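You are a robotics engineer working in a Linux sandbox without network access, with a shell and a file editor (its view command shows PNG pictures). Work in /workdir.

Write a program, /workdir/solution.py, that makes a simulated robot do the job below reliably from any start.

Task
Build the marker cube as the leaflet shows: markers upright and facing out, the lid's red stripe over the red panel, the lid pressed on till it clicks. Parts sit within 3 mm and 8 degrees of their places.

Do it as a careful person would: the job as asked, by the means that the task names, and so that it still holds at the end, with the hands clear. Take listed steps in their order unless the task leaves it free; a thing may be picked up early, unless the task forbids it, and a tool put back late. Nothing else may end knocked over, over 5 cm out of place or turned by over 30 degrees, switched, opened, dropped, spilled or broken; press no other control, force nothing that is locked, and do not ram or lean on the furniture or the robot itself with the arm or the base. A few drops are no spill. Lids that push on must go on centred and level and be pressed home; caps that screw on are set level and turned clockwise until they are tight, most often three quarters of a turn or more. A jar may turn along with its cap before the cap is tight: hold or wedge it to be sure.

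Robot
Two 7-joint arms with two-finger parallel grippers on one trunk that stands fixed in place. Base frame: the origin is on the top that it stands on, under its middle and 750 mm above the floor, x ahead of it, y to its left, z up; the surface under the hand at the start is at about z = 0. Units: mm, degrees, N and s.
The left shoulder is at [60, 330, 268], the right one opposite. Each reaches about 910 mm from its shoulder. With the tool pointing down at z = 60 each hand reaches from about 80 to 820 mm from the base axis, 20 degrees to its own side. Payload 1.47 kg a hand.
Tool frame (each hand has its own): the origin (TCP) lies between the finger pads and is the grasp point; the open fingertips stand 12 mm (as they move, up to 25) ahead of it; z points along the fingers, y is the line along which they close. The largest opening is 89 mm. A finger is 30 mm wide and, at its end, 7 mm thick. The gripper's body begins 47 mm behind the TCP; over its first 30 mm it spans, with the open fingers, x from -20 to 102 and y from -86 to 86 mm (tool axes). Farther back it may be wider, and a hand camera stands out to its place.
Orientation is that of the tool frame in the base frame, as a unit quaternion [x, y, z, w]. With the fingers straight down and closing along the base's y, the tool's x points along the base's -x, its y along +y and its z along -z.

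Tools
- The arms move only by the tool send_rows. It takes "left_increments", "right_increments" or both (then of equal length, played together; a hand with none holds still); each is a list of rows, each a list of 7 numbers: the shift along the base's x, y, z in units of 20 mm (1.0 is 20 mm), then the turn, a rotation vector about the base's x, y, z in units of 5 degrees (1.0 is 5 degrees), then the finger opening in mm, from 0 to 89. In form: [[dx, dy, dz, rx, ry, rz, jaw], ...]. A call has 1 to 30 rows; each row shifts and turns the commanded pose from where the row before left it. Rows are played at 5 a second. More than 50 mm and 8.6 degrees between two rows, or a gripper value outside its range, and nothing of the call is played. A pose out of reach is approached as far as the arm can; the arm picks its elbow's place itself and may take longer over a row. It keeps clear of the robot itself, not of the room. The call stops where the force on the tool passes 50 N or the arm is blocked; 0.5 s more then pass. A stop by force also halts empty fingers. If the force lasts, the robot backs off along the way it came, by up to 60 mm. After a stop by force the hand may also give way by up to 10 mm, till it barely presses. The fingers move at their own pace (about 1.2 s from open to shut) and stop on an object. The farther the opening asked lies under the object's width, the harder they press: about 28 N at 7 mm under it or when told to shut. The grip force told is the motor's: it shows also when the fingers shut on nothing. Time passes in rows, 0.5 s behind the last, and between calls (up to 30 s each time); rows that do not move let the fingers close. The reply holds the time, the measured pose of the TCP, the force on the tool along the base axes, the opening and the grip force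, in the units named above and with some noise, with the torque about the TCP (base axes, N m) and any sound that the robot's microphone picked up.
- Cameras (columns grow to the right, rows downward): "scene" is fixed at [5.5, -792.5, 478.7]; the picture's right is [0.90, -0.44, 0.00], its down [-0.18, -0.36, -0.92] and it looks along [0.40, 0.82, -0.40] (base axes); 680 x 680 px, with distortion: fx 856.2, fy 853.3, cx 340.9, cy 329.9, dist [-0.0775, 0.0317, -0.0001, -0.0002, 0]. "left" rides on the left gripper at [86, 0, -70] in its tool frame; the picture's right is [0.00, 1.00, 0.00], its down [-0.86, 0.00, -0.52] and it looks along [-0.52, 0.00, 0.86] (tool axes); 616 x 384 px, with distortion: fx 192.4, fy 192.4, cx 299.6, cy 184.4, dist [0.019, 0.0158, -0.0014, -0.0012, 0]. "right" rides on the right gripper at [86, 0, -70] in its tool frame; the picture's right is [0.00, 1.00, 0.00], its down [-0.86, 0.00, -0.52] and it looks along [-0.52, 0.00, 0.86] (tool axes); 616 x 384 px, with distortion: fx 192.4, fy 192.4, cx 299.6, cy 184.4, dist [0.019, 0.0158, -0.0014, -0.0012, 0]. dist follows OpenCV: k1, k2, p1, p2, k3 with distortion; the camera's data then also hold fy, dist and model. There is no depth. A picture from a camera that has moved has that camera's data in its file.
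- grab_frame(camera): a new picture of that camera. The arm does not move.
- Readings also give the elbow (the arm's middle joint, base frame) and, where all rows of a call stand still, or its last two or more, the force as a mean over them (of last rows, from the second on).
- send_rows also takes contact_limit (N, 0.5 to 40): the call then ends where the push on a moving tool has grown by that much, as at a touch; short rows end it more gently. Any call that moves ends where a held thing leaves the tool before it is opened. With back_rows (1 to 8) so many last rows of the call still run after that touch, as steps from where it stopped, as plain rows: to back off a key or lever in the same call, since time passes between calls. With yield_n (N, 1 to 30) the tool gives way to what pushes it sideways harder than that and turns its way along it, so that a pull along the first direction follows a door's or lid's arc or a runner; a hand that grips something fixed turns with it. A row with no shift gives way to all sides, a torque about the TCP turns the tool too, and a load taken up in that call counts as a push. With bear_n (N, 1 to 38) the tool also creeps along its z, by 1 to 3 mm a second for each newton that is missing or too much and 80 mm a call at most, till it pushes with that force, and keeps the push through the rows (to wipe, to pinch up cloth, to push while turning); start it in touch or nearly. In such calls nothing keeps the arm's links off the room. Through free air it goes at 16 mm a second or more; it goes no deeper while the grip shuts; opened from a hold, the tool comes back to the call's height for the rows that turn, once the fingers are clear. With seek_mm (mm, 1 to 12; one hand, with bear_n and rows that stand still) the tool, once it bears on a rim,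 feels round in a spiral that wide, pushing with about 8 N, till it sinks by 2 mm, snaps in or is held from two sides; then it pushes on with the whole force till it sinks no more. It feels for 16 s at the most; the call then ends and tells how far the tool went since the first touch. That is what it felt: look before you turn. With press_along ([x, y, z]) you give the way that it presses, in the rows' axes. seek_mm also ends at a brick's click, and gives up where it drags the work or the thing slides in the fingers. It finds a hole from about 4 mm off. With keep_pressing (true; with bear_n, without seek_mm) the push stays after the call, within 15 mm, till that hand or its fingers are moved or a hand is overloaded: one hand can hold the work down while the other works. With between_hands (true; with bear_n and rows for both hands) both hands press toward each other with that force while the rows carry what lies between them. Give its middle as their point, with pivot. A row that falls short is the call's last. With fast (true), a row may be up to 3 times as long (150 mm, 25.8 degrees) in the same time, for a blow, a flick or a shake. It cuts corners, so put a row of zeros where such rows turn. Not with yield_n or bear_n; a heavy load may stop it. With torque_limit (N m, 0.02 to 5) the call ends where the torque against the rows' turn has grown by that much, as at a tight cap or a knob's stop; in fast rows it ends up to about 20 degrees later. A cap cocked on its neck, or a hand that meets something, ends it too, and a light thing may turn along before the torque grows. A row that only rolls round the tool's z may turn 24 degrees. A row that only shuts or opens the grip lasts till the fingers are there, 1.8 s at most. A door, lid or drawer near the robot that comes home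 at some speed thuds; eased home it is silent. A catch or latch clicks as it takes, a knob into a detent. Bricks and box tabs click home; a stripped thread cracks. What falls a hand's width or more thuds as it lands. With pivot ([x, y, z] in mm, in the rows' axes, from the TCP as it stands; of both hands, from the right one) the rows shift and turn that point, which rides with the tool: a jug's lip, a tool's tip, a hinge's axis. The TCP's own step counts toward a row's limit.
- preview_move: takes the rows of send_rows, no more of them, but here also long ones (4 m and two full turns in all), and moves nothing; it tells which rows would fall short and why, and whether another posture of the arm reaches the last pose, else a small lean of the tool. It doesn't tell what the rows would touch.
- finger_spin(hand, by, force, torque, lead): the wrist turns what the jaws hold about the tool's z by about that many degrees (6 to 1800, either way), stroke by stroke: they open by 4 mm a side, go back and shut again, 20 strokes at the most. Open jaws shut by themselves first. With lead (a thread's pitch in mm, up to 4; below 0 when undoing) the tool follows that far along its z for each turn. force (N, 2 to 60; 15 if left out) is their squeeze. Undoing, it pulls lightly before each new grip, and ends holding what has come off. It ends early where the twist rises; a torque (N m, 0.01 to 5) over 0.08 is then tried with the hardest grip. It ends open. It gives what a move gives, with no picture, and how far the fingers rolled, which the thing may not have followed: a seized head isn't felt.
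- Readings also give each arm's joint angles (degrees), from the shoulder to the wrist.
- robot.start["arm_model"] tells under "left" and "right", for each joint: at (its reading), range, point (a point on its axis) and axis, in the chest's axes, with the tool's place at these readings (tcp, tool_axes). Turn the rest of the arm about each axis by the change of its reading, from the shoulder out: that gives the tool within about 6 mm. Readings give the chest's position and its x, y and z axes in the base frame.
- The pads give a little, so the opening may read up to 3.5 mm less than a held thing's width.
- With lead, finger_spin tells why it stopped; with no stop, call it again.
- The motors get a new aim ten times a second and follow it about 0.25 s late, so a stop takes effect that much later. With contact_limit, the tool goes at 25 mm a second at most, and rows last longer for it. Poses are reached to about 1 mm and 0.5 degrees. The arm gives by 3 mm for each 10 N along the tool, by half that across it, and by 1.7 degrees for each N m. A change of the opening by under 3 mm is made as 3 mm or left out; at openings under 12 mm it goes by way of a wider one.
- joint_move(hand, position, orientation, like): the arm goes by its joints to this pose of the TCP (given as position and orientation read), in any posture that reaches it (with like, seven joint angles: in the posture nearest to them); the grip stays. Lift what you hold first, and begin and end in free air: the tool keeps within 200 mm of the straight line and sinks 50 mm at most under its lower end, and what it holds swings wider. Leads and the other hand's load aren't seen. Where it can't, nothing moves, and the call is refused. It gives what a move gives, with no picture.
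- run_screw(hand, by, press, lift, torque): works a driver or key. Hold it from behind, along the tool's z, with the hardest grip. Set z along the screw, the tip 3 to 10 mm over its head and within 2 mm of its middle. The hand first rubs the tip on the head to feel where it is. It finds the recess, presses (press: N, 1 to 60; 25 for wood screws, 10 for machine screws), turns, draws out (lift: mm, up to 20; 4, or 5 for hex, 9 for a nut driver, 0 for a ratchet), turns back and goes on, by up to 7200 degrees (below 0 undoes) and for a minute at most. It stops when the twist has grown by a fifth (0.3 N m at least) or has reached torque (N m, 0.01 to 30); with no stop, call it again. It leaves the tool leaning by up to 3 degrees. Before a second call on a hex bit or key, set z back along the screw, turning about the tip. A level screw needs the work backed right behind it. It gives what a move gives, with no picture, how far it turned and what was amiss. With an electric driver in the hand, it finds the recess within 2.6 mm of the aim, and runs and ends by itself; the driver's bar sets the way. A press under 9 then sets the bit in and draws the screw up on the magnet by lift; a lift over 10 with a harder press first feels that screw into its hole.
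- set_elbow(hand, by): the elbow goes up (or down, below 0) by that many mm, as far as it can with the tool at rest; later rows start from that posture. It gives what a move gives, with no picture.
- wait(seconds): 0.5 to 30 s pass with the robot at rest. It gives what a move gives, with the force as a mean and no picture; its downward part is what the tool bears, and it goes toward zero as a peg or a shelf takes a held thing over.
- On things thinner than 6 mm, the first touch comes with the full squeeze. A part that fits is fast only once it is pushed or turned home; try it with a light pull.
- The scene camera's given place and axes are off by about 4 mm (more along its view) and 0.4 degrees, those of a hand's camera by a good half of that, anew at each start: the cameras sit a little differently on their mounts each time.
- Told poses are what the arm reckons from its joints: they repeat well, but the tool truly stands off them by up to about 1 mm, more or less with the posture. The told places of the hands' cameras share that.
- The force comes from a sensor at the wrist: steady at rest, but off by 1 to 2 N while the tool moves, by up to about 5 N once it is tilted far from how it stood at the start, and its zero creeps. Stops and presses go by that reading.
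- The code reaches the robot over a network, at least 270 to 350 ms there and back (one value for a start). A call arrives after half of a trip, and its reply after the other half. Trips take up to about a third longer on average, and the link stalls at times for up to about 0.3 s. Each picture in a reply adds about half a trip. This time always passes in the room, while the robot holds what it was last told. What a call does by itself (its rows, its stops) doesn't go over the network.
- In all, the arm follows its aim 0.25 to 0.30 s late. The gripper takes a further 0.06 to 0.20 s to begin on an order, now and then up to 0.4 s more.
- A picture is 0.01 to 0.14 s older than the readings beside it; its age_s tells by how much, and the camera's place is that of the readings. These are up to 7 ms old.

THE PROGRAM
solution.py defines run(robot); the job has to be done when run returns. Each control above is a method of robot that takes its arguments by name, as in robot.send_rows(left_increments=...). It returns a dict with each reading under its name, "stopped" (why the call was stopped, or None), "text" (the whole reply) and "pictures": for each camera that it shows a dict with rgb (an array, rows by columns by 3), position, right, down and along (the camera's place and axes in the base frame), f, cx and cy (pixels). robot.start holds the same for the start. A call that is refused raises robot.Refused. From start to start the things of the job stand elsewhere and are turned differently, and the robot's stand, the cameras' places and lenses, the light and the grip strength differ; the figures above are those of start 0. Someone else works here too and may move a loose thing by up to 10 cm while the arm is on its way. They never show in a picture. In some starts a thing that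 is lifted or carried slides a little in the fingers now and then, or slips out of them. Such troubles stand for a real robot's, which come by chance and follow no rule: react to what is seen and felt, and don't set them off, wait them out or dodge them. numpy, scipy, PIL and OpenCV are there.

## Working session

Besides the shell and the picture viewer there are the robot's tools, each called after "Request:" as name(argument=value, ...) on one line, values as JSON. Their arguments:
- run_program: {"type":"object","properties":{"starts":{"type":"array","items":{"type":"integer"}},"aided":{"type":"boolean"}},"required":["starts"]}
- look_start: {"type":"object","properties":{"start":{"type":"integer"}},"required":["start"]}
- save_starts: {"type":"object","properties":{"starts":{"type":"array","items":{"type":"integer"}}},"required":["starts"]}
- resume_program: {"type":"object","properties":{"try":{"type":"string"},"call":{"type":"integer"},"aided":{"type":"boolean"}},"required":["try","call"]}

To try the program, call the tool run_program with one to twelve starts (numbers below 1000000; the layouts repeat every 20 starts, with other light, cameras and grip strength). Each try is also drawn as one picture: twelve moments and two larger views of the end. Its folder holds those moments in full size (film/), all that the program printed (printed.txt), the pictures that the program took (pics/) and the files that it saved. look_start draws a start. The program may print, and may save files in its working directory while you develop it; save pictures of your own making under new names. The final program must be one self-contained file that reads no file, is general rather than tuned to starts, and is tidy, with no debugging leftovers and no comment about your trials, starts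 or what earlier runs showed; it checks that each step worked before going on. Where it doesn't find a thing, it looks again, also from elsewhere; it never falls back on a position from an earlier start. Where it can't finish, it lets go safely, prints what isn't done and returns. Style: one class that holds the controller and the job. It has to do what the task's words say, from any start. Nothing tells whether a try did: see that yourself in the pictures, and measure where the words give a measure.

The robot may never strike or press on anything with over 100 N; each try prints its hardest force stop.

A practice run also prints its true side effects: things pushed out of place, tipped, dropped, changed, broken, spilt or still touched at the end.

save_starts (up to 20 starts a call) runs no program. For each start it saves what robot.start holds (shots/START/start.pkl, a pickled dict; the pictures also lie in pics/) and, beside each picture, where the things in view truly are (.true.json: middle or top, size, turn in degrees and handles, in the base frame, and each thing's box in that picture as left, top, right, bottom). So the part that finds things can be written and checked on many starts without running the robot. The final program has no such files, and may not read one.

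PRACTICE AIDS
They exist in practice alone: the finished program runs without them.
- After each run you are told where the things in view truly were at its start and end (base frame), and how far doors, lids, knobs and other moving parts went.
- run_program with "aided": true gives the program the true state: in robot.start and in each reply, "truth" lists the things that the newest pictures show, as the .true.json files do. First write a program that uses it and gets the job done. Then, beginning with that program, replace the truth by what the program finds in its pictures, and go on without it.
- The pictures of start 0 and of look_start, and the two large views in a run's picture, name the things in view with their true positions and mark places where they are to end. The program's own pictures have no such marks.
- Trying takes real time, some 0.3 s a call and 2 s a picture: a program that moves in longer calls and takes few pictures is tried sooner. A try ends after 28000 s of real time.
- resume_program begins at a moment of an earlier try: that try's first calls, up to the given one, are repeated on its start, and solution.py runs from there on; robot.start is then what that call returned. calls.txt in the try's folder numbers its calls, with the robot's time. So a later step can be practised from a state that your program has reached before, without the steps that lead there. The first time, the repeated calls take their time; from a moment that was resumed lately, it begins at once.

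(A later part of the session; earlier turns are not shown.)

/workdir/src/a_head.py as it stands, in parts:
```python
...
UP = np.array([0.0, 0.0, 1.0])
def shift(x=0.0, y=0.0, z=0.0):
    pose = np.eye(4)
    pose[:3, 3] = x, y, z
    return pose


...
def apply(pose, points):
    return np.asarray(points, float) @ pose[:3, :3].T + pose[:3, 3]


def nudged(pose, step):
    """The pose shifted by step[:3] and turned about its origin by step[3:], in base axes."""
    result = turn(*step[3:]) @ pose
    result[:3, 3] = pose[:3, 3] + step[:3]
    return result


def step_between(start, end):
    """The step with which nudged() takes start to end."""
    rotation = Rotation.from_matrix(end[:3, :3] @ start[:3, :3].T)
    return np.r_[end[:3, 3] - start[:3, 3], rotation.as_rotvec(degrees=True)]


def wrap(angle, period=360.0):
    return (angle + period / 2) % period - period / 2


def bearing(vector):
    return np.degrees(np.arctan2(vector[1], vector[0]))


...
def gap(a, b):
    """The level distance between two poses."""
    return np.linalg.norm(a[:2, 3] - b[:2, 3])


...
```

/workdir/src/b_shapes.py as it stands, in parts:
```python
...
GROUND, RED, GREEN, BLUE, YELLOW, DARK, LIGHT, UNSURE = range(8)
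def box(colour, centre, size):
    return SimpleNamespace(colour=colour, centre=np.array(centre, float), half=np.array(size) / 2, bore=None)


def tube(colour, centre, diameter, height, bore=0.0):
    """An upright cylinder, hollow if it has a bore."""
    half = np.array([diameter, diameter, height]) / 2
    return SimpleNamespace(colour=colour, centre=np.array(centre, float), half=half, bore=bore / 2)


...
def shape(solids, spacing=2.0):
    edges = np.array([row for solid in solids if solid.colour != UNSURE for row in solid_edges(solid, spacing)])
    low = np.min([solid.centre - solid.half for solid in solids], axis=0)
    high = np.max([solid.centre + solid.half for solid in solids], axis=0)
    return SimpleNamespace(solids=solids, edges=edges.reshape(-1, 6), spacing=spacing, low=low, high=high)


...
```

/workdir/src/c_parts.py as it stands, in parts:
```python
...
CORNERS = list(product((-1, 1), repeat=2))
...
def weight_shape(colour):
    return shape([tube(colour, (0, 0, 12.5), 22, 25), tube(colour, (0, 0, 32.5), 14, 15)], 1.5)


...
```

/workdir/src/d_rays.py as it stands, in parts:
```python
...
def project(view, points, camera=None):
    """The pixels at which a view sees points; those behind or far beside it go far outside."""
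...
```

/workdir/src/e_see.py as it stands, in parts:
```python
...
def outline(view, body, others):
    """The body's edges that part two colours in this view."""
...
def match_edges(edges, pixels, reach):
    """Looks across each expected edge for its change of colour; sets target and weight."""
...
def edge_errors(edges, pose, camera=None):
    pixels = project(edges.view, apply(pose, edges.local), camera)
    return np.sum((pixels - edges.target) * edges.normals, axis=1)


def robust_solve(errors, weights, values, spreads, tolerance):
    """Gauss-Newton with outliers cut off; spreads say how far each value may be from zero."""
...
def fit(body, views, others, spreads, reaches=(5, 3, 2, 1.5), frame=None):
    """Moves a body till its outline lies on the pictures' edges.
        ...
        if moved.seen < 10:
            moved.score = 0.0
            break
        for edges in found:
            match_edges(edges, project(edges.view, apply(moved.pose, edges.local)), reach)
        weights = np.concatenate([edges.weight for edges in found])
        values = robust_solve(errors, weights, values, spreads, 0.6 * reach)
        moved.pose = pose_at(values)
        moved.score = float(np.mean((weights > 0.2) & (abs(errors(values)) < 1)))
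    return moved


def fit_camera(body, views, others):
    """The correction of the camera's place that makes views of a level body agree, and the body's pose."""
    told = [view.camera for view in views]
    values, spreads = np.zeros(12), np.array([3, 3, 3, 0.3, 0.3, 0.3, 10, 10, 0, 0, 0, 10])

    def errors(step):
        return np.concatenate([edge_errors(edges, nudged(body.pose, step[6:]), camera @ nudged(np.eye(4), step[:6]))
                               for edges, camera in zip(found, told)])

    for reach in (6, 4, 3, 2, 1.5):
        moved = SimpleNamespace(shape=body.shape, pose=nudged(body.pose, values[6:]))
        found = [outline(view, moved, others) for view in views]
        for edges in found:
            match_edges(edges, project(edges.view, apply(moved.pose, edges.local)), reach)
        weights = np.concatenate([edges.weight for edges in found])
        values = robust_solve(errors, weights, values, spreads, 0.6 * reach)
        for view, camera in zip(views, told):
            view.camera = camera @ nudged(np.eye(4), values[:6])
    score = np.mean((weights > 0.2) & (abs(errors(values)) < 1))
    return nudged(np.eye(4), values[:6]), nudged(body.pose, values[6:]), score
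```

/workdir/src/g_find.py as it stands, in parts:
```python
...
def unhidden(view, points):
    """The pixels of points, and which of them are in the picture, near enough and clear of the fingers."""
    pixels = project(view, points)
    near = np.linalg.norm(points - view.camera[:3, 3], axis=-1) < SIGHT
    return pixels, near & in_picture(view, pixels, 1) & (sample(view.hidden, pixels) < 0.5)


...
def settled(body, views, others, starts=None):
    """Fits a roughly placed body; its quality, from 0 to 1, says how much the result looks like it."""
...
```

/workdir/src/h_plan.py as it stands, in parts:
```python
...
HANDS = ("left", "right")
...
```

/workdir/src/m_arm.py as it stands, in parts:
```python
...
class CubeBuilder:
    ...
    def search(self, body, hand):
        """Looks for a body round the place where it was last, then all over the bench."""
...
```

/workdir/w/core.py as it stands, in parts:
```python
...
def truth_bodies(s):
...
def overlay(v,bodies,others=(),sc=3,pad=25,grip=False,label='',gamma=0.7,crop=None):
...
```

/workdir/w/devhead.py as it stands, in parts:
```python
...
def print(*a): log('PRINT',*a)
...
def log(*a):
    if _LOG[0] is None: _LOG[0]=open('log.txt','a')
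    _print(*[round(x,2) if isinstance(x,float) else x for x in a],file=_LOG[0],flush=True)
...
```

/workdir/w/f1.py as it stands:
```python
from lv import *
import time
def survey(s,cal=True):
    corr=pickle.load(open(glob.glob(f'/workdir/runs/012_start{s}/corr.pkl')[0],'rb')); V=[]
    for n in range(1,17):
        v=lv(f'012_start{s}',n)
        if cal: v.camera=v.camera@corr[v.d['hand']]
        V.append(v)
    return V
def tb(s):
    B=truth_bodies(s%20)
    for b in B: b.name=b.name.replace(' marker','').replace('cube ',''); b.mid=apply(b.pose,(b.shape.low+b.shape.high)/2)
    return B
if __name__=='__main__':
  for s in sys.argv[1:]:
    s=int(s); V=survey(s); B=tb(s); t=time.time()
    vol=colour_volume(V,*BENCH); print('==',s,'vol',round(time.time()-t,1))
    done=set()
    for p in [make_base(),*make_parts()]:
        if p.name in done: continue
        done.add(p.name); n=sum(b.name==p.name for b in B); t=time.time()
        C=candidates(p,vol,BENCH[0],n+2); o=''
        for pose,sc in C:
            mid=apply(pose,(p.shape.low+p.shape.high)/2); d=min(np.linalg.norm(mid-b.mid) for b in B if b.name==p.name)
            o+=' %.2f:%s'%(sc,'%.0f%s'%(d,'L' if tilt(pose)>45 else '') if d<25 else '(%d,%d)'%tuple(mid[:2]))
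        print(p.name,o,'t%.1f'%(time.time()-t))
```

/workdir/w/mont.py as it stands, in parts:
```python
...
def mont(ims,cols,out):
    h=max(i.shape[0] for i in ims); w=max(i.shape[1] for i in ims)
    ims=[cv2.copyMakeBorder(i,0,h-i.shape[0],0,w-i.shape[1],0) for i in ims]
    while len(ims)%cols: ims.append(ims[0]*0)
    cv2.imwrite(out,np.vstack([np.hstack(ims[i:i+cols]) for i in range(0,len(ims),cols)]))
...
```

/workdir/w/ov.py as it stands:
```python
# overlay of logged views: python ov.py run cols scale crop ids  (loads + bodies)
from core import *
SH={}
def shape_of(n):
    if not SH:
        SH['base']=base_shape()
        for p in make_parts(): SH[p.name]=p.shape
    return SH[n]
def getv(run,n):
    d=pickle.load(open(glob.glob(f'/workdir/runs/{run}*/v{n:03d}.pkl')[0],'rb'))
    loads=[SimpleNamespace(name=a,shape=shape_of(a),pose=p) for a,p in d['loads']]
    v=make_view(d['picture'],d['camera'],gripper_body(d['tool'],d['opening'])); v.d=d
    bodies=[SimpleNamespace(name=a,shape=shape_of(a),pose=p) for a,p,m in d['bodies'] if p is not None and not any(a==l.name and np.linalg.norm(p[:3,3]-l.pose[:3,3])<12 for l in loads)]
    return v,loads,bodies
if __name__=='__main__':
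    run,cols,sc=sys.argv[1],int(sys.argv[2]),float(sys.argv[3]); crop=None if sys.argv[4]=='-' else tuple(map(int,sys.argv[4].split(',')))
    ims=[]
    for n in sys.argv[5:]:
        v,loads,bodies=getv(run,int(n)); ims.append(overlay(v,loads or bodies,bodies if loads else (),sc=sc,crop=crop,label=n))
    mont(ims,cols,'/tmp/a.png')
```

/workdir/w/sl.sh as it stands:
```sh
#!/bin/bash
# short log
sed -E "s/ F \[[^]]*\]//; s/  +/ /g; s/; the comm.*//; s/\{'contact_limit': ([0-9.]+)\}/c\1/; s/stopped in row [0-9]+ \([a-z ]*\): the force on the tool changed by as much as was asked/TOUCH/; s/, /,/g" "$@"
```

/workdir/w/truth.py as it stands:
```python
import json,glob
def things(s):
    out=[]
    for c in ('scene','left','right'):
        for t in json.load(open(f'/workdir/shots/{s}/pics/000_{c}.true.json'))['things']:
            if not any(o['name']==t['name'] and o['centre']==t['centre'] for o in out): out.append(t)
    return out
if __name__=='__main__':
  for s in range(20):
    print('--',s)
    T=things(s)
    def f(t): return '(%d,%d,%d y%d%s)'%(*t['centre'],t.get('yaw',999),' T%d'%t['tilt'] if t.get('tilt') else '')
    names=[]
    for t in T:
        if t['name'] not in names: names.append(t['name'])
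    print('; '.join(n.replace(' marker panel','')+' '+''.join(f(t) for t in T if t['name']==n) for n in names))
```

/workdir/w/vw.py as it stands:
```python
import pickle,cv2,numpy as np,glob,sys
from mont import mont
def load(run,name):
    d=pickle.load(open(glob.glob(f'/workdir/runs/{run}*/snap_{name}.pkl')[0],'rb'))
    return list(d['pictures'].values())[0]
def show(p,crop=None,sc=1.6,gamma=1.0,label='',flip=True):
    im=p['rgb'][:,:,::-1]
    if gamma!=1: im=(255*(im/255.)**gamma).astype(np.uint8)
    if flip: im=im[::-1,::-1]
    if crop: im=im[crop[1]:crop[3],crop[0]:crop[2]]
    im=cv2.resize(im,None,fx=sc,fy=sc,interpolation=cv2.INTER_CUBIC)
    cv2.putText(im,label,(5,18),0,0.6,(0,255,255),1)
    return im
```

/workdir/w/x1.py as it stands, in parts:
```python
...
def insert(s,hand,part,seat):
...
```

```bash
cd /workdir && S() { w/sl.sh runs/015_start$1/log.txt | sed -E 's/np.float64//g'; }; S 208 | grep "^spot\|^calib\|^sight\|^plans\|TROUBLE\|TOUCH" | cut -c1-160 | head -24; S 204 | grep "^spot\|^calib\|^sight b[r]\|^plans\|TROUBLE\|TOUCH" | cut -c1-130 | head -30
```

```text
spot base None
spot base ('(333.50 71.91 -0.95 y-25.3 t0.0)',0.39)
calibrate right [-2.54 -0.37 2.5 0.05 0.32 0.55] (330.35 70.37 0.00 y-25.7 t0.0) 0.99
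calibrate left [ 1.35 -1.71 -0.08 -0.28 0.27 -0.08] (331.10 71.45 0.00 y-25.0 t0.0) 0.99
spot lid ('(316.72 -173.18 8.73 y103.6 t0.0)',0.6)
spot red panel ('(370.06 -310.64 0.98 y-90.3 t0.0)',0.63)
spot blue panel ('(258.31 -305.02 6.45 y-90.3 t0.0)',0.66)
spot green panel ('(424.67 -308.81 2.63 y-90.3 t0.0)',0.44)
spot yellow panel ('(312.96 -304.18 7.42 y-90.8 t0.0)',0.54)
spot corner post ('(400.50 257.42 7.74 y87.9 t0.0)',0.84)
spot corner post ('(399.57 425.52 7.17 y-3.9 t0.0)',0.8)
spot corner post ('(399.68 369.48 7.43 y86.5 t0.0)',0.79)
spot corner post ('(400.19 313.74 7.43 y88.0 t0.0)',0.82)
spot steel weight ('(267.74 330.55 7.27 y4.0 t0.0)',0.77)
spot brass weight ('(362.85 313.34 7.42 y2.6 t0.0)',0.68)
spot brass weight ('(295.80 463.17 10.30 y179.6 t90.0)',0.66)
plans [((3.2),'l',90,'side'),((3.3),'l',-90,'side'),((85.9),'r',-90,'side'),((97.2),'r',90,'side')]
sight brass weight (296.86 463.60 10.70 y179.7 t90.0) moved [1.1 0.4 0.4 0. 0. 0.1] q 0.69 0.77 98
plans [((3.2),'l',90,'side'),((3.3),'l',-90,'side')]
sight brass weight (296.92 465.15 10.05 y-180.0 t90.0) moved [ 0.1 1.5 -0.6 0. -0. 0.3] q 0.64 0.71 194
 mv64 l t169 [296.5 474. 32.8] y-270 e [-0.4 -0.2 4.2 -0.1 0.1 0.3] o 33.5 0.1 J [-1,-12,-35,167,-18,24,-109] c6 TOUCH
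TROUBLE brass weight the fingers met something on their way to it
plans [((3.3),'l',-90,'side'),((4.0),'l',-270,'side'),((87.1),'r',-90,'side'),((98.1),'r',-270,'side')]
sight brass weight (295.10 463.80 10.67 y177.2 t90.0) moved [-1.8 -1.4 0.6 -0. 0. -2.8] q 0.7 0.78 95
spot base ('(373.15 32.07 2.14 y14.1 t0.0)',0.7)
calibrate right [ 0.56 0.04 -0.52 -0.22 -0.15 0.01] (374.42 34.10 0.00 y14.1 t0.0) 0.99
calibrate left [ 1.13 -1.13 -0.16 -0.36 0.16 -0.15] (376.08 33.54 0.00 y14.2 t0.0) 0.98
spot lid ('(362.36 -138.47 9.56 y40.1 t0.0)',0.84)
spot red panel ('(369.33 -309.48 7.99 y-89.5 t0.0)',0.72)
spot blue panel ('(258.66 -308.69 7.83 y-90.7 t0.0)',0.62)
spot green panel ('(424.18 -308.87 7.92 y-89.9 t0.0)',0.56)
spot yellow panel ('(313.59 -307.22 8.39 y-89.5 t0.0)',0.67)
spot corner post ('(401.08 254.71 7.79 y0.6 t0.0)',0.88)
spot corner post ('(401.33 423.41 7.22 y87.4 t0.0)',0.83)
spot corner post ('(401.45 367.44 7.26 y88.7 t0.0)',0.83)
spot corner post ('(401.13 310.85 7.77 y-0.8 t0.0)',0.86)
spot steel weight ('(219.08 224.87 10.77 y-91.8 t90.0)',0.75)
spot brass weight ('(464.94 471.76 -0.24 y10.8 t0.0)',0.82)
spot brass weight ('(364.42 351.23 7.45 y6.1 t0.0)',0.65)
plans [((1.5),'l',-189,0),((1.5),'l',-174,0),((5.3),'r',21,20),((5.6),'l',-204,-20)]
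sight brass weight (365.35 350.81 7.93 y5.4 t0.0) moved [ 0.9 -0.4 0.5 -0. 0. -0.6] q 0.43 0.46 41
TROUBLE brass weight it is not where it was
spot brass weight None
spot brass weight None
TROUBLE brass weight the brass weight is nowhere to be seen
spot brass weight ('(364.22 349.95 -0.23 y0.6 t0.0)',0.56)
plans [((1.0),'l',-179,0),((1.6),'l',-194,0),((5.5),'l',-209,-20),((5.9),'l',-29,20)]
sight brass weight (363.16 351.35 -0.09 y0.8 t0.0) moved [-1.1 1.4 0.1 -0. -0. 0.3] q 0.66 0.68 41
plans [((1.0),'l',-179,0),((1.5),'l',-194,0),((5.4),'l',-209,-20),((5.8),'l',-29,20)]
sight brass weight (364.40 351.31 7.84 y-9.7 t0.0) moved [ 1.2 -0. 7.9 0. 0. -10.5] q 0.73 0.78 93
 mv87 l t214 [363. 12.3 65.6] y-256 e [ 0.5 0.1 2.5 0.1 -0.1 0. ] o 14.0 25.6 J [23,10,23,136,-6,34,-25] c6 TOUCH
plans [((1.1),'l',-154,0),((1.1),'l',86,0),((1.1),'l',-139,0),((1.2),'l',71,0)]
sight brass weight (464.87 472.43 -0.11 y5.1 t0.0) moved [-0.1 0.7 0.1 -0. 0. -5.7] q 0.68 0.74 42
plans [((1.0),'l',-205,0),((1.1),'l',-145,0),((1.1),'l',-265,0),((1.1),'l',80,0)]
```

```bash
cd /workdir/w && cat > /tmp/o1.py <<'EOF'
import sys; sys.path.insert(0,'/workdir/w')
from ov import *
ims=[]
for n in (17,18,19,20,29):
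    v,loads,bodies=getv('015_start204',n)
    b=SimpleNamespace(shape=weight_shape(YELLOW),pose=shift(364.3,351.3,7.8))
    ims.append(overlay(v,[b],[o for o in bodies if 'brass' not in o.name],sc=4,pad=18,label=str(n)))
mont(ims,5,'/tmp/a.png')
ims=[]
for n in (5,6,7,8):
    v,loads,bodies=getv('015_start208',n)
    v.camera=v.camera@nudged(np.eye(4),np.array([-2.54,-0.37,2.5,0.05,0.32,0.55]))
    ims.append(overlay(v,truth_bodies(8),sc=1.1,crop=(0,0,616,300),label=str(n)))
mont(ims,2,'/tmp/b.png')
EOF
python /tmp/o1.py
```

```text
(no output)
```

View /tmp/a.png

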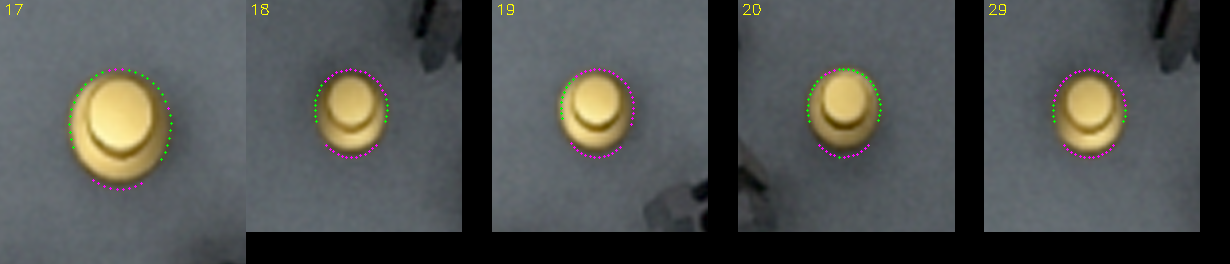

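View /tmp/b.png

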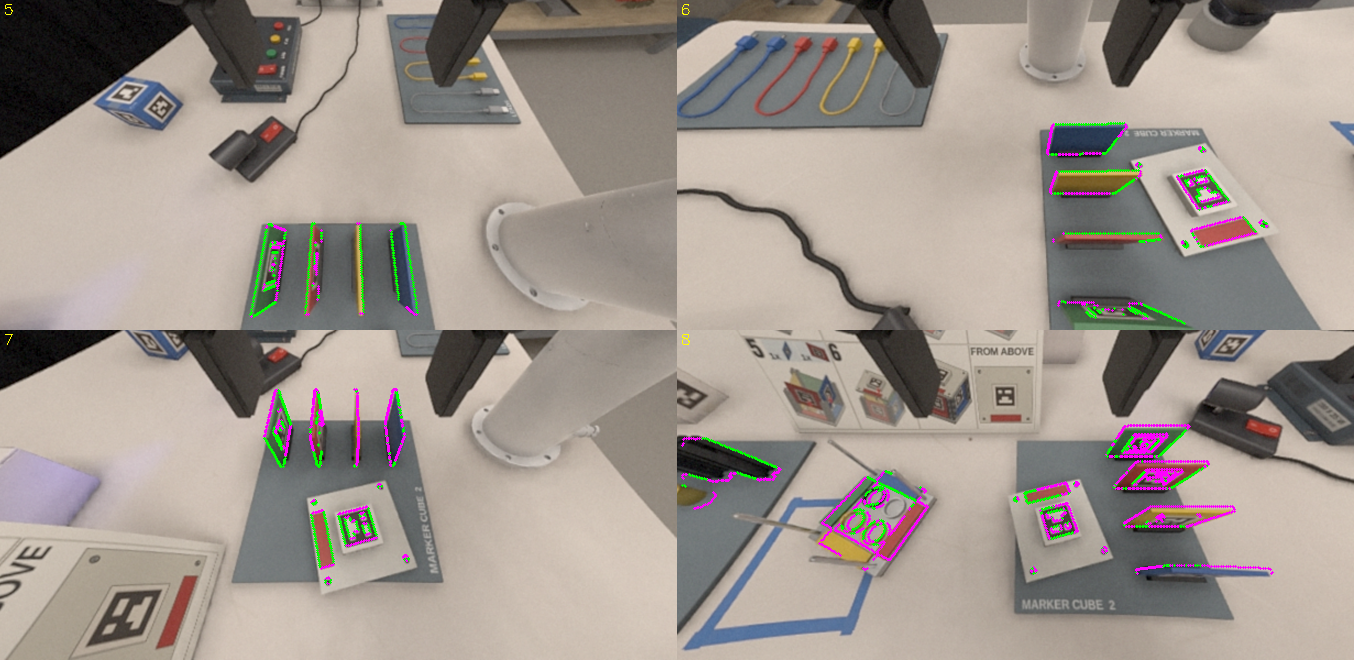

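```bash
cd /workdir/w && cat f2.py; python - <<'EOF'
import re
p='/workdir/src/e_see.py'; s=open(p).read()
a=s.index('def fit_camera')
s=s[:a]+'''def fit_camera(body, views, others):
    """The correction of the camera's place that makes views of a level body agree, and the body's pose.

    Each view may also be shifted a little, since the arm stands off its told pose.
    """
    told = [view.camera for view in views]
    spreads = np.array([2, 2, 2, 0.25, 0.25, 0.25, 10, 10, 0, 0, 0, 10, *[0.4] * 3 * len(views)])
    values = np.zeros(len(spreads))

    def cameras(step):
        return [shift(*off) @ camera @ nudged(np.eye(4), step[:6]) for camera, off in zip(told, step[12:].reshape(-1, 3))]

    def errors(step):
        pose = nudged(body.pose, step[6:12])
        return np.concatenate([edge_errors(edges, pose, camera) for edges, camera in zip(found, cameras(step))])

    for reach in (6, 4, 3, 2, 1.5):
        moved = SimpleNamespace(shape=body.shape, pose=nudged(body.pose, values[6:12]))
        found = [outline(SimpleNamespace(**{**vars(view), "camera": camera}), moved, others)
                 for view, camera in zip(views, cameras(values))]
        for edges in found:
            match_edges(edges, project(edges.view, apply(moved.pose, edges.local)), reach)
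        weights = np.concatenate([edges.weight for edges in found])
        values = robust_solve(errors, CALW * weights, values, spreads, 0.6 * reach)
    score = np.mean((weights > 0.2) & (abs(errors(values)) < 1))
    return nudged(np.eye(4), values[:6]), nudged(body.pose, values[6:12]), score
'''
open(p,'w').write(s)
EOF
cat > c1.py <<'EOF'
import core
from ov import *
import time
def views_of(run,h):
    L=open(glob.glob(f'/workdir/runs/{run}*/log.txt')[0]).read().split('\n')
    ids=[]; cal=None; allv=[]
    for l in L:
        if l.startswith('  view') and l.split()[2]==h: allv.append(int(l.split()[1]))
        if l.startswith('calibrate '+h): break
    return allv[:4],allv[-4:]
for run in sys.argv[1:]:
    s=int(run.split('start')[1]); tb=[b for b in truth_bodies(s) if b.name=='cube base'][0]
    o=run[-3:]
    for h in HANDS:
        sv,cv=views_of(run,h); S=[getv(run,n)[0] for n in sv]; C=[getv(run,n)[0] for n in cv]
        S=[v for v in S if unhidden(v,tb.pose[:3,3][None])[1][0]]
        o+=' |%s%d'%(h[0],len(S))
        for w,V in ((1,C),(.1,C),(.1,C+S)):
            core.CALW=w; t=time.time()
            c,p,sc=fit_camera(tb,V,[]); st=step_between(np.eye(4),c)
            o+=' %5.2f'%wrap(bearing(p[:,0])-bearing(tb.pose[:,0]))
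        o+=' %s %.2f'%(st.round(1),sc)
    print(o)
EOF
ls ../runs/012_start100 | head -30 | tr '\n' ' '; python c1.py 015_start201 015_start203 015_start204 015_start206 015_start208 015_start219
```

```text
from f1 import *
for s in sys.argv[1:]:
    s=int(s); V=survey(s); B=tb(s); t=time.time()
    vol=colour_volume(V,*BENCH); o='== %d '%s
    P=make_parts(); known=[]
    for p in [make_base(),*P[::-1]]:
        f=find(p,V,known,vol,BENCH[0])
        if f is None: o+=' | %s NONE'%p.name; continue
        b=min((b for b in B if b.name==p.name),key=lambda b:np.linalg.norm(middle(f)-b.mid)); d=np.linalg.norm(middle(f)-b.mid)
        yaw='' if p.kind=='weight' else 'y%.0f'%wrap(bearing(f.pose[:,0])-bearing(b.pose[:,0]),90 if p.kind=='post' else 360)
        o+=' |%s %.2f %s'%(p.name[:2],f.quality,'%.0f%s%s'%(d,'t%.0f'%tilt(f.pose) if tilt(f.pose)>.5 else '',yaw) if d<25 else 'FALSE(%d,%d)'%tuple(middle(f)[:2]))
        known.append(f)
        if p.kind=='panel': known.append(SimpleNamespace(shape=rails_shape(),pose=f.pose))
    print(o,'T%.0f'%(time.time()-t))
calls.txt corr.pkl film film.png log.txt pics printed.txt solution.py texts.txt v001.pkl v002.pkl v003.pkl v004.pkl v005.pkl v006.pkl v007.pkl v008.pkl v009.pkl v010.pkl v011.pkl v012.pkl v013.pkl v014.pkl v015.pkl v016.pkl 201 |l1  0.19  0.17  0.37 [ 2.1  0.1 -3.8 -0.   0.1 -0.2] 0.97 |r3  0.43  0.43  0.45 [ 1.7 -0.2 -1.4 -0.1  0.2  0.1] 0.96
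203 |l3  0.20  0.18  0.32 [-0.9 -2.6  4.5  0.1  0.2 -0.1] 0.96 |r1  0.51  0.50  0.34 [-0.4 -0.9  0.4 -0.  -0.1  0.1] 0.97
204 |l2  0.03  0.03  0.15 [ 1.6 -0.4  0.3 -0.2  0.1 -0.2] 0.95 |r1  0.16  0.17  0.12 [ 0.   0.6 -0.3 -0.1 -0.   0. ] 0.96
206 |l3  0.32  0.32  0.14 [ 0.5 -0.8 -0.5 -0.2 -0.1  0.2] 0.95 |r1  0.02  0.01 -0.01 [ 1.4  0.6 -4.4  0.   0.1  0. ] 0.96
208 |l3 -0.14 -0.15 -0.27 [ 1.6 -1.1  0.1 -0.2  0.1  0.2] 0.98 |r1 -0.42 -0.40 -0.59 [ 0.4 -0.8  2.4 -0.1 -0.4  0.1] 0.97
219 |l1  0.10  0.10  0.16 [-0.3 -0.7 -2.5  0.  -0.1 -0.1] 0.96 |r2 -0.02 -0.04  0.06 [ 1.6 -0.1 -5.2 -0.2  0.1 -0.1] 0.95
```

```bash
cd /workdir/w && sed -i "s/o+=' %5.2f'%wrap.*/o+=' %s'%st[[0,4,5,1,3]].round(1)/; s/for w,V in ((1,C),(.1,C),(.1,C+S))/for w,V in ((.1,C),(.1,C+S))/; s/o+=' %s %.2f'%(st.round(1),sc)/pass/" c1.py && python c1.py 015_start201 015_start203 015_start204 015_start206 015_start208 015_start219; grep -h calibrate ../runs/015*/log.txt | cut -c1-60; for s in 201 206 219; do grep "^load" ../runs/015_start$s/log.txt | tr -d '[' | awk '{printf "%s ",$3} END{print ""}'; done
```

```text
201 |l1 [ 1.9  0.1 -0.   0.3  0. ] [ 2.1  0.1 -0.2  0.1 -0. ] |r3 [ 2.1  0.1  0.  -0.1 -0. ] [ 1.7  0.2  0.1 -0.2 -0.1]
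203 |l3 [-0.5  0.  -0.1 -2.7  0.1] [-0.9  0.2 -0.1 -2.6  0.1] |r1 [-0.5 -0.   0.  -0.8  0. ] [-0.4 -0.1  0.1 -0.9 -0. ]
204 |l2 [ 1.2  0.1 -0.  -0.  -0.1] [ 1.6  0.1 -0.2 -0.4 -0.2] |r1 [ 0.  -0.   0.   0.7 -0.1] [ 0.  -0.   0.   0.6 -0.1]
206 |l3 [ 0.2 -0.   0.  -0.5 -0. ] [ 0.5 -0.1  0.2 -0.8 -0.2] |r1 [1.5 0.1 0.  0.6 0. ] [1.4 0.1 0.  0.6 0. ]
208 |l3 [ 1.7  0.1  0.  -0.7 -0. ] [ 1.6  0.1  0.2 -1.1 -0.2] |r1 [-0.7 -0.   0.1 -0.4  0. ] [ 0.4 -0.4  0.1 -0.8 -0.1]
219 |l1 [-0.7 -0.1 -0.  -0.6  0.1] [-0.3 -0.1 -0.1 -0.7  0. ] |r2 [ 1.6  0.1 -0.   0.3 -0. ] [ 1.6  0.1 -0.1 -0.1 -0.2]
calibrate right [ 1.99 -0.5  -1.49 -0.12  0.2  -0.04] (283.0
calibrate left [ 2.23  0.18 -3.91 -0.03  0.1  -0.21] (282.06
calibrate right [-1.12 -0.76  0.48  0.03  0.11  0.1 ] (320.1
calibrate left [-1.9  -2.99  4.56  0.03  0.45 -0.18] (319.75
calibrate right [ 0.56  0.04 -0.52 -0.22 -0.15  0.01] (374.4
calibrate left [ 1.13 -1.13 -0.16 -0.36  0.16 -0.15] (376.08
calibrate right [ 0.7   1.07 -4.51  0.13  0.36 -0.07] (317.5
calibrate left [ 0.22 -1.48 -0.89 -0.31 -0.05  0.15] (317.02
calibrate right [-2.54 -0.37  2.5   0.05  0.32  0.55] (330.3
calibrate left [ 1.35 -1.71 -0.08 -0.28  0.27 -0.08] (331.10
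calibrate right [ 1.85 -1.16 -5.66 -0.44  0.13 -0.33] (313.4
calibrate left [-0.51 -0.85 -2.54  0.   -0.1  -0.01] (313.79
-0.14 -0.12 -0.06 -0.09 -0.27 -0.25 0.14 0.25 0.01 -0.18 -0.19 -0.23 0.17 0.14 0.36 0.39 0.22 0.32 0.47 0.51 0.47 0.47 0.63 0.68 
0.05 0.01 -0.26 -0.33 0.07 0.65 0.22 0.33 -0.18 -0.4 -0.02 -0.01 -0.09 -0.05 0.07 0.07 -0.31 -0.36 0.07 0.04 -0.17 -0.17 0.1 0.11 
0.06 0.03 0.02 0.02 0.24 0.32 -0.26 -0.24 -0.28 -0.38 0.13 0.16 0.04 0.02 -0.14 -0.16 0.22 0.28 0.3 0.39 0.19 0.22 0.29 0.39 0.23 0.28 0.16 0.27 0.13 0.22 
```

```bash
cd /workdir/w && sed -i 's/CALW \* weights/0.2 * weights/' ../src/e_see.py && sed -i 's/(abs(errors(values)) < 1)))$/(abs(errors(values)) < TOL)))/' ../src/e_see.py && grep -n TOL ../src/e_see.py && cat > c2.py <<'EOF'
import core
from ov import *
cases=[]
for d in sorted(glob.glob('/workdir/runs/01[35]_*')):
    L=open(d+'/log.txt').read().split('\n'); last=None; seen=0
    for i,l in enumerate(L):
        if l.startswith('  view'): last=int(l.split()[1])
        if l.startswith('sight') and 'weight' in l and 't0.0' in l:
            m=re.search(r'\((\S+) (\S+) (\S+) ',l) if (re:=__import__('re')) else 0
            cases.append((d.split('/')[-1],last,l.split()[1],np.array(list(map(float,m.groups())))))
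R={}
for run,n,col,p in cases:
    v,loads,bodies=getv(run,n)
    if not v.d['truth']: continue
    t=min((t for t in v.d['truth'] if 'weight' in t['name']),key=lambda t:np.linalg.norm(np.array(t['centre'])-p-20*UP),default=None)
    if t is None or np.linalg.norm(np.array(t['centre'])-p-20*UP)>10: continue
    c=YELLOW if col=='brass' else DARK
    others=[b for b in bodies if np.linalg.norm(b.pose[:3,3]-p)>15]
    for sh,tol in ((0,1),(.4,1),(.8,1),(0,1.5),(.4,1.5)):
        core.TOL=tol
        b=SimpleNamespace(kind='weight',colour=c,shape=shape([tube(c,(0,0,12.5),22-2*sh,25-2*sh),tube(c,(0,0,31.5),14-2*sh,17-2*sh)],1.5),pose=shift(*(np.array(t['centre'])-20*UP)))
        f=settled(b,[v],others); R.setdefault((col,v.d['opening']>60,sh,tol),[]).append(f.quality)
for k,q in sorted(R.items()): print(k,len(q),np.percentile(q,[0,20,50]).round(2))
EOF
python c2.py
```

```text
165:        moved.score = float(np.mean((weights > 0.2) & (abs(errors(values)) < TOL)))
('brass', False, 0, 1) 15 [0.   0.77 0.85]
('brass', False, 0, 1.5) 15 [0.   0.88 0.93]
('brass', False, 0.4, 1) 15 [0.   0.91 0.93]
('brass', False, 0.4, 1.5) 15 [0.   0.95 0.96]
('brass', False, 0.8, 1) 15 [0.   0.58 0.68]
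('brass', True, 0, 1) 23 [0.   0.   0.58]
('brass', True, 0, 1.5) 23 [0.   0.   0.68]
('brass', True, 0.4, 1) 23 [0.   0.   0.67]
('brass', True, 0.4, 1.5) 23 [0.   0.   0.74]
('brass', True, 0.8, 1) 23 [0.  0.  0.8]
('steel', False, 0, 1) 4 [0.63 0.68 0.77]
('steel', False, 0, 1.5) 4 [0.63 0.69 0.81]
('steel', False, 0.4, 1) 4 [0.64 0.67 0.79]
('steel', False, 0.4, 1.5) 4 [0.64 0.68 0.82]
('steel', False, 0.8, 1) 4 [0.62 0.68 0.72]
('steel', True, 0, 1) 4 [0.53 0.59 0.67]
('steel', True, 0, 1.5) 4 [0.6  0.62 0.69]
('steel', True, 0.4, 1) 4 [0.69 0.78 0.86]
('steel', True, 0.4, 1.5) 4 [0.69 0.78 0.86]
('steel', True, 0.8, 1) 4 [0.53 0.56 0.68]
```

```bash
cd /workdir/w && sed -i 's/< TOL)))/< 1.3)))/' ../src/e_see.py && python - <<'EOF'
p='/workdir/src/c_parts.py'; s=open(p).read()
s=s.replace("tube(colour, (0, 0, 12.5), 22, 25), tube(colour, (0, 0, 32.5), 14, 15)","tube(colour, (0, 0, 12.3), 21.2, 24.6), tube(colour, (0, 0, 32), 13.2, 15.2)")
open(p,'w').write(s)
EOF
cat > c3.py <<'EOF'
from core import *
H={'weight':20,'post':40,'panel':37,'lid':10.5}; R={}
for d0 in sorted(glob.glob('/workdir/runs/%s*'%sys.argv[1])):
  prev=False
  for f in sorted(glob.glob(d0+'/v*.pkl')):
    d=pickle.load(open(f,'rb')); first=not prev; prev=bool(d['loads'])
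    for name,p in d['loads']:
        k=name.split()[-1]; m=apply(p,[0,0,H[k]])
        c=[t for t in d['truth'] or [] if k in t['name'] and 'centre' in t and (k!='panel' or name.split()[0] in t['name'])]
        b=[t for t in d['truth'] or [] if t['name']=='cube base']
        if not c or not b: continue
        t=min(c,key=lambda t:np.linalg.norm(np.array(t['centre'])-m))
        eb=np.array(b[0]['centre'])-apply(d['bodies'][0][1],[0,0,51])
        e=(np.array(t['centre'])-m-eb*[1,1,0])@d['tool'][:3,:3]
        if np.linalg.norm(e)<4: R.setdefault((k,'pick' if first else 'hand'),[]).append(e)
for k,e in sorted(R.items()): print(k,len(e),np.mean(e,0),np.std(e,0))
EOF
python c3.py '01[35]'; cat > c4.py <<'EOF'
import core,re
from ov import *
R={}
for d in sorted(glob.glob('/workdir/runs/015_start2[01][169]')):
    L=open(d+'/log.txt').read().split('\n'); run=d.split('/')[-1]
    for l in L:
        if l.startswith('  view'): last=int(l.split()[1])
        if l.startswith('check corner') and int(l.split('part')[1].split()[2])>100:
            v,loads,bodies=getv(run,last); base=bodies[0]
            ps=[b for b in bodies if 'post' in b.name and gap(b.pose,base.pose)<80]; b=min(ps,key=lambda b:gap(b.pose,v.d['tool']))
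            for o,i,L_ in ((9,2.8,80),(8.7,2.8,80),(8.7,3.1,80),(8.7,3.1,79.5),(8.5,3.1,80)):
                sh=shape([box(DARK,(x*(o+i)/2,y*(o+i)/2,L_/2),(o-i,o-i,L_)) for x,y in CORNERS]+[box(DARK,(0,0,L_/2),(8.7,8.7,L_))],1.5)
                f=fit(SimpleNamespace(shape=sh,pose=b.pose),[v],[x for x in bodies if x is not b],[1,1,4,1,1,4],(4,2.5,1.5))
                R.setdefault((o,i,L_),[]).append([*step_between(b.pose,f.pose)[:3],f.score])
for k,e in R.items(): print(k,len(e),np.mean(e,0),np.std(e,0))
EOF
python c4.py
```

```text
('lid', 'hand') 2 [ 0.28 -0.57  0.47] [0.02 0.65 0.01]
('lid', 'pick') 2 [0.1  0.44 0.79] [0.04 1.05 0.09]
('panel', 'hand') 14 [ 0.24 -0.09  1.1 ] [0.55 0.28 1.35]
('panel', 'pick') 10 [ 0.38 -0.34 -0.18] [1.07 0.88 0.35]
('post', 'hand') 14 [ 0.3   0.62 -0.24] [0.47 0.33 0.35]
('post', 'pick') 12 [ 0.06  0.12 -0.15] [0.54 0.43 0.32]
('weight', 'hand') 22 [ 0.65  0.21 -0.44] [0.71 0.44 0.91]
('weight', 'pick') 19 [ 0.36  0.27 -0.77] [0.61 0.75 0.88]
(9, 2.8, 80) 13 [-0.26  0.61 -3.49  0.99] [0.48 0.39 1.07 0.02]
(8.7, 2.8, 80) 13 [ 0.01 -0.4  -0.29  0.99] [0.37 0.43 1.31 0.01]
(8.7, 3.1, 80) 13 [ 0.01 -0.41 -0.27  0.99] [0.37 0.44 1.37 0.01]
(8.7, 3.1, 79.5) 13 [ 0.01 -0.47  0.14  0.99] [0.38 0.48 1.36 0.01]
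(8.5, 3.1, 80) 13 [ 0.2  -1.08  1.95  0.99] [0.35 0.61 1.39 0.01]
```

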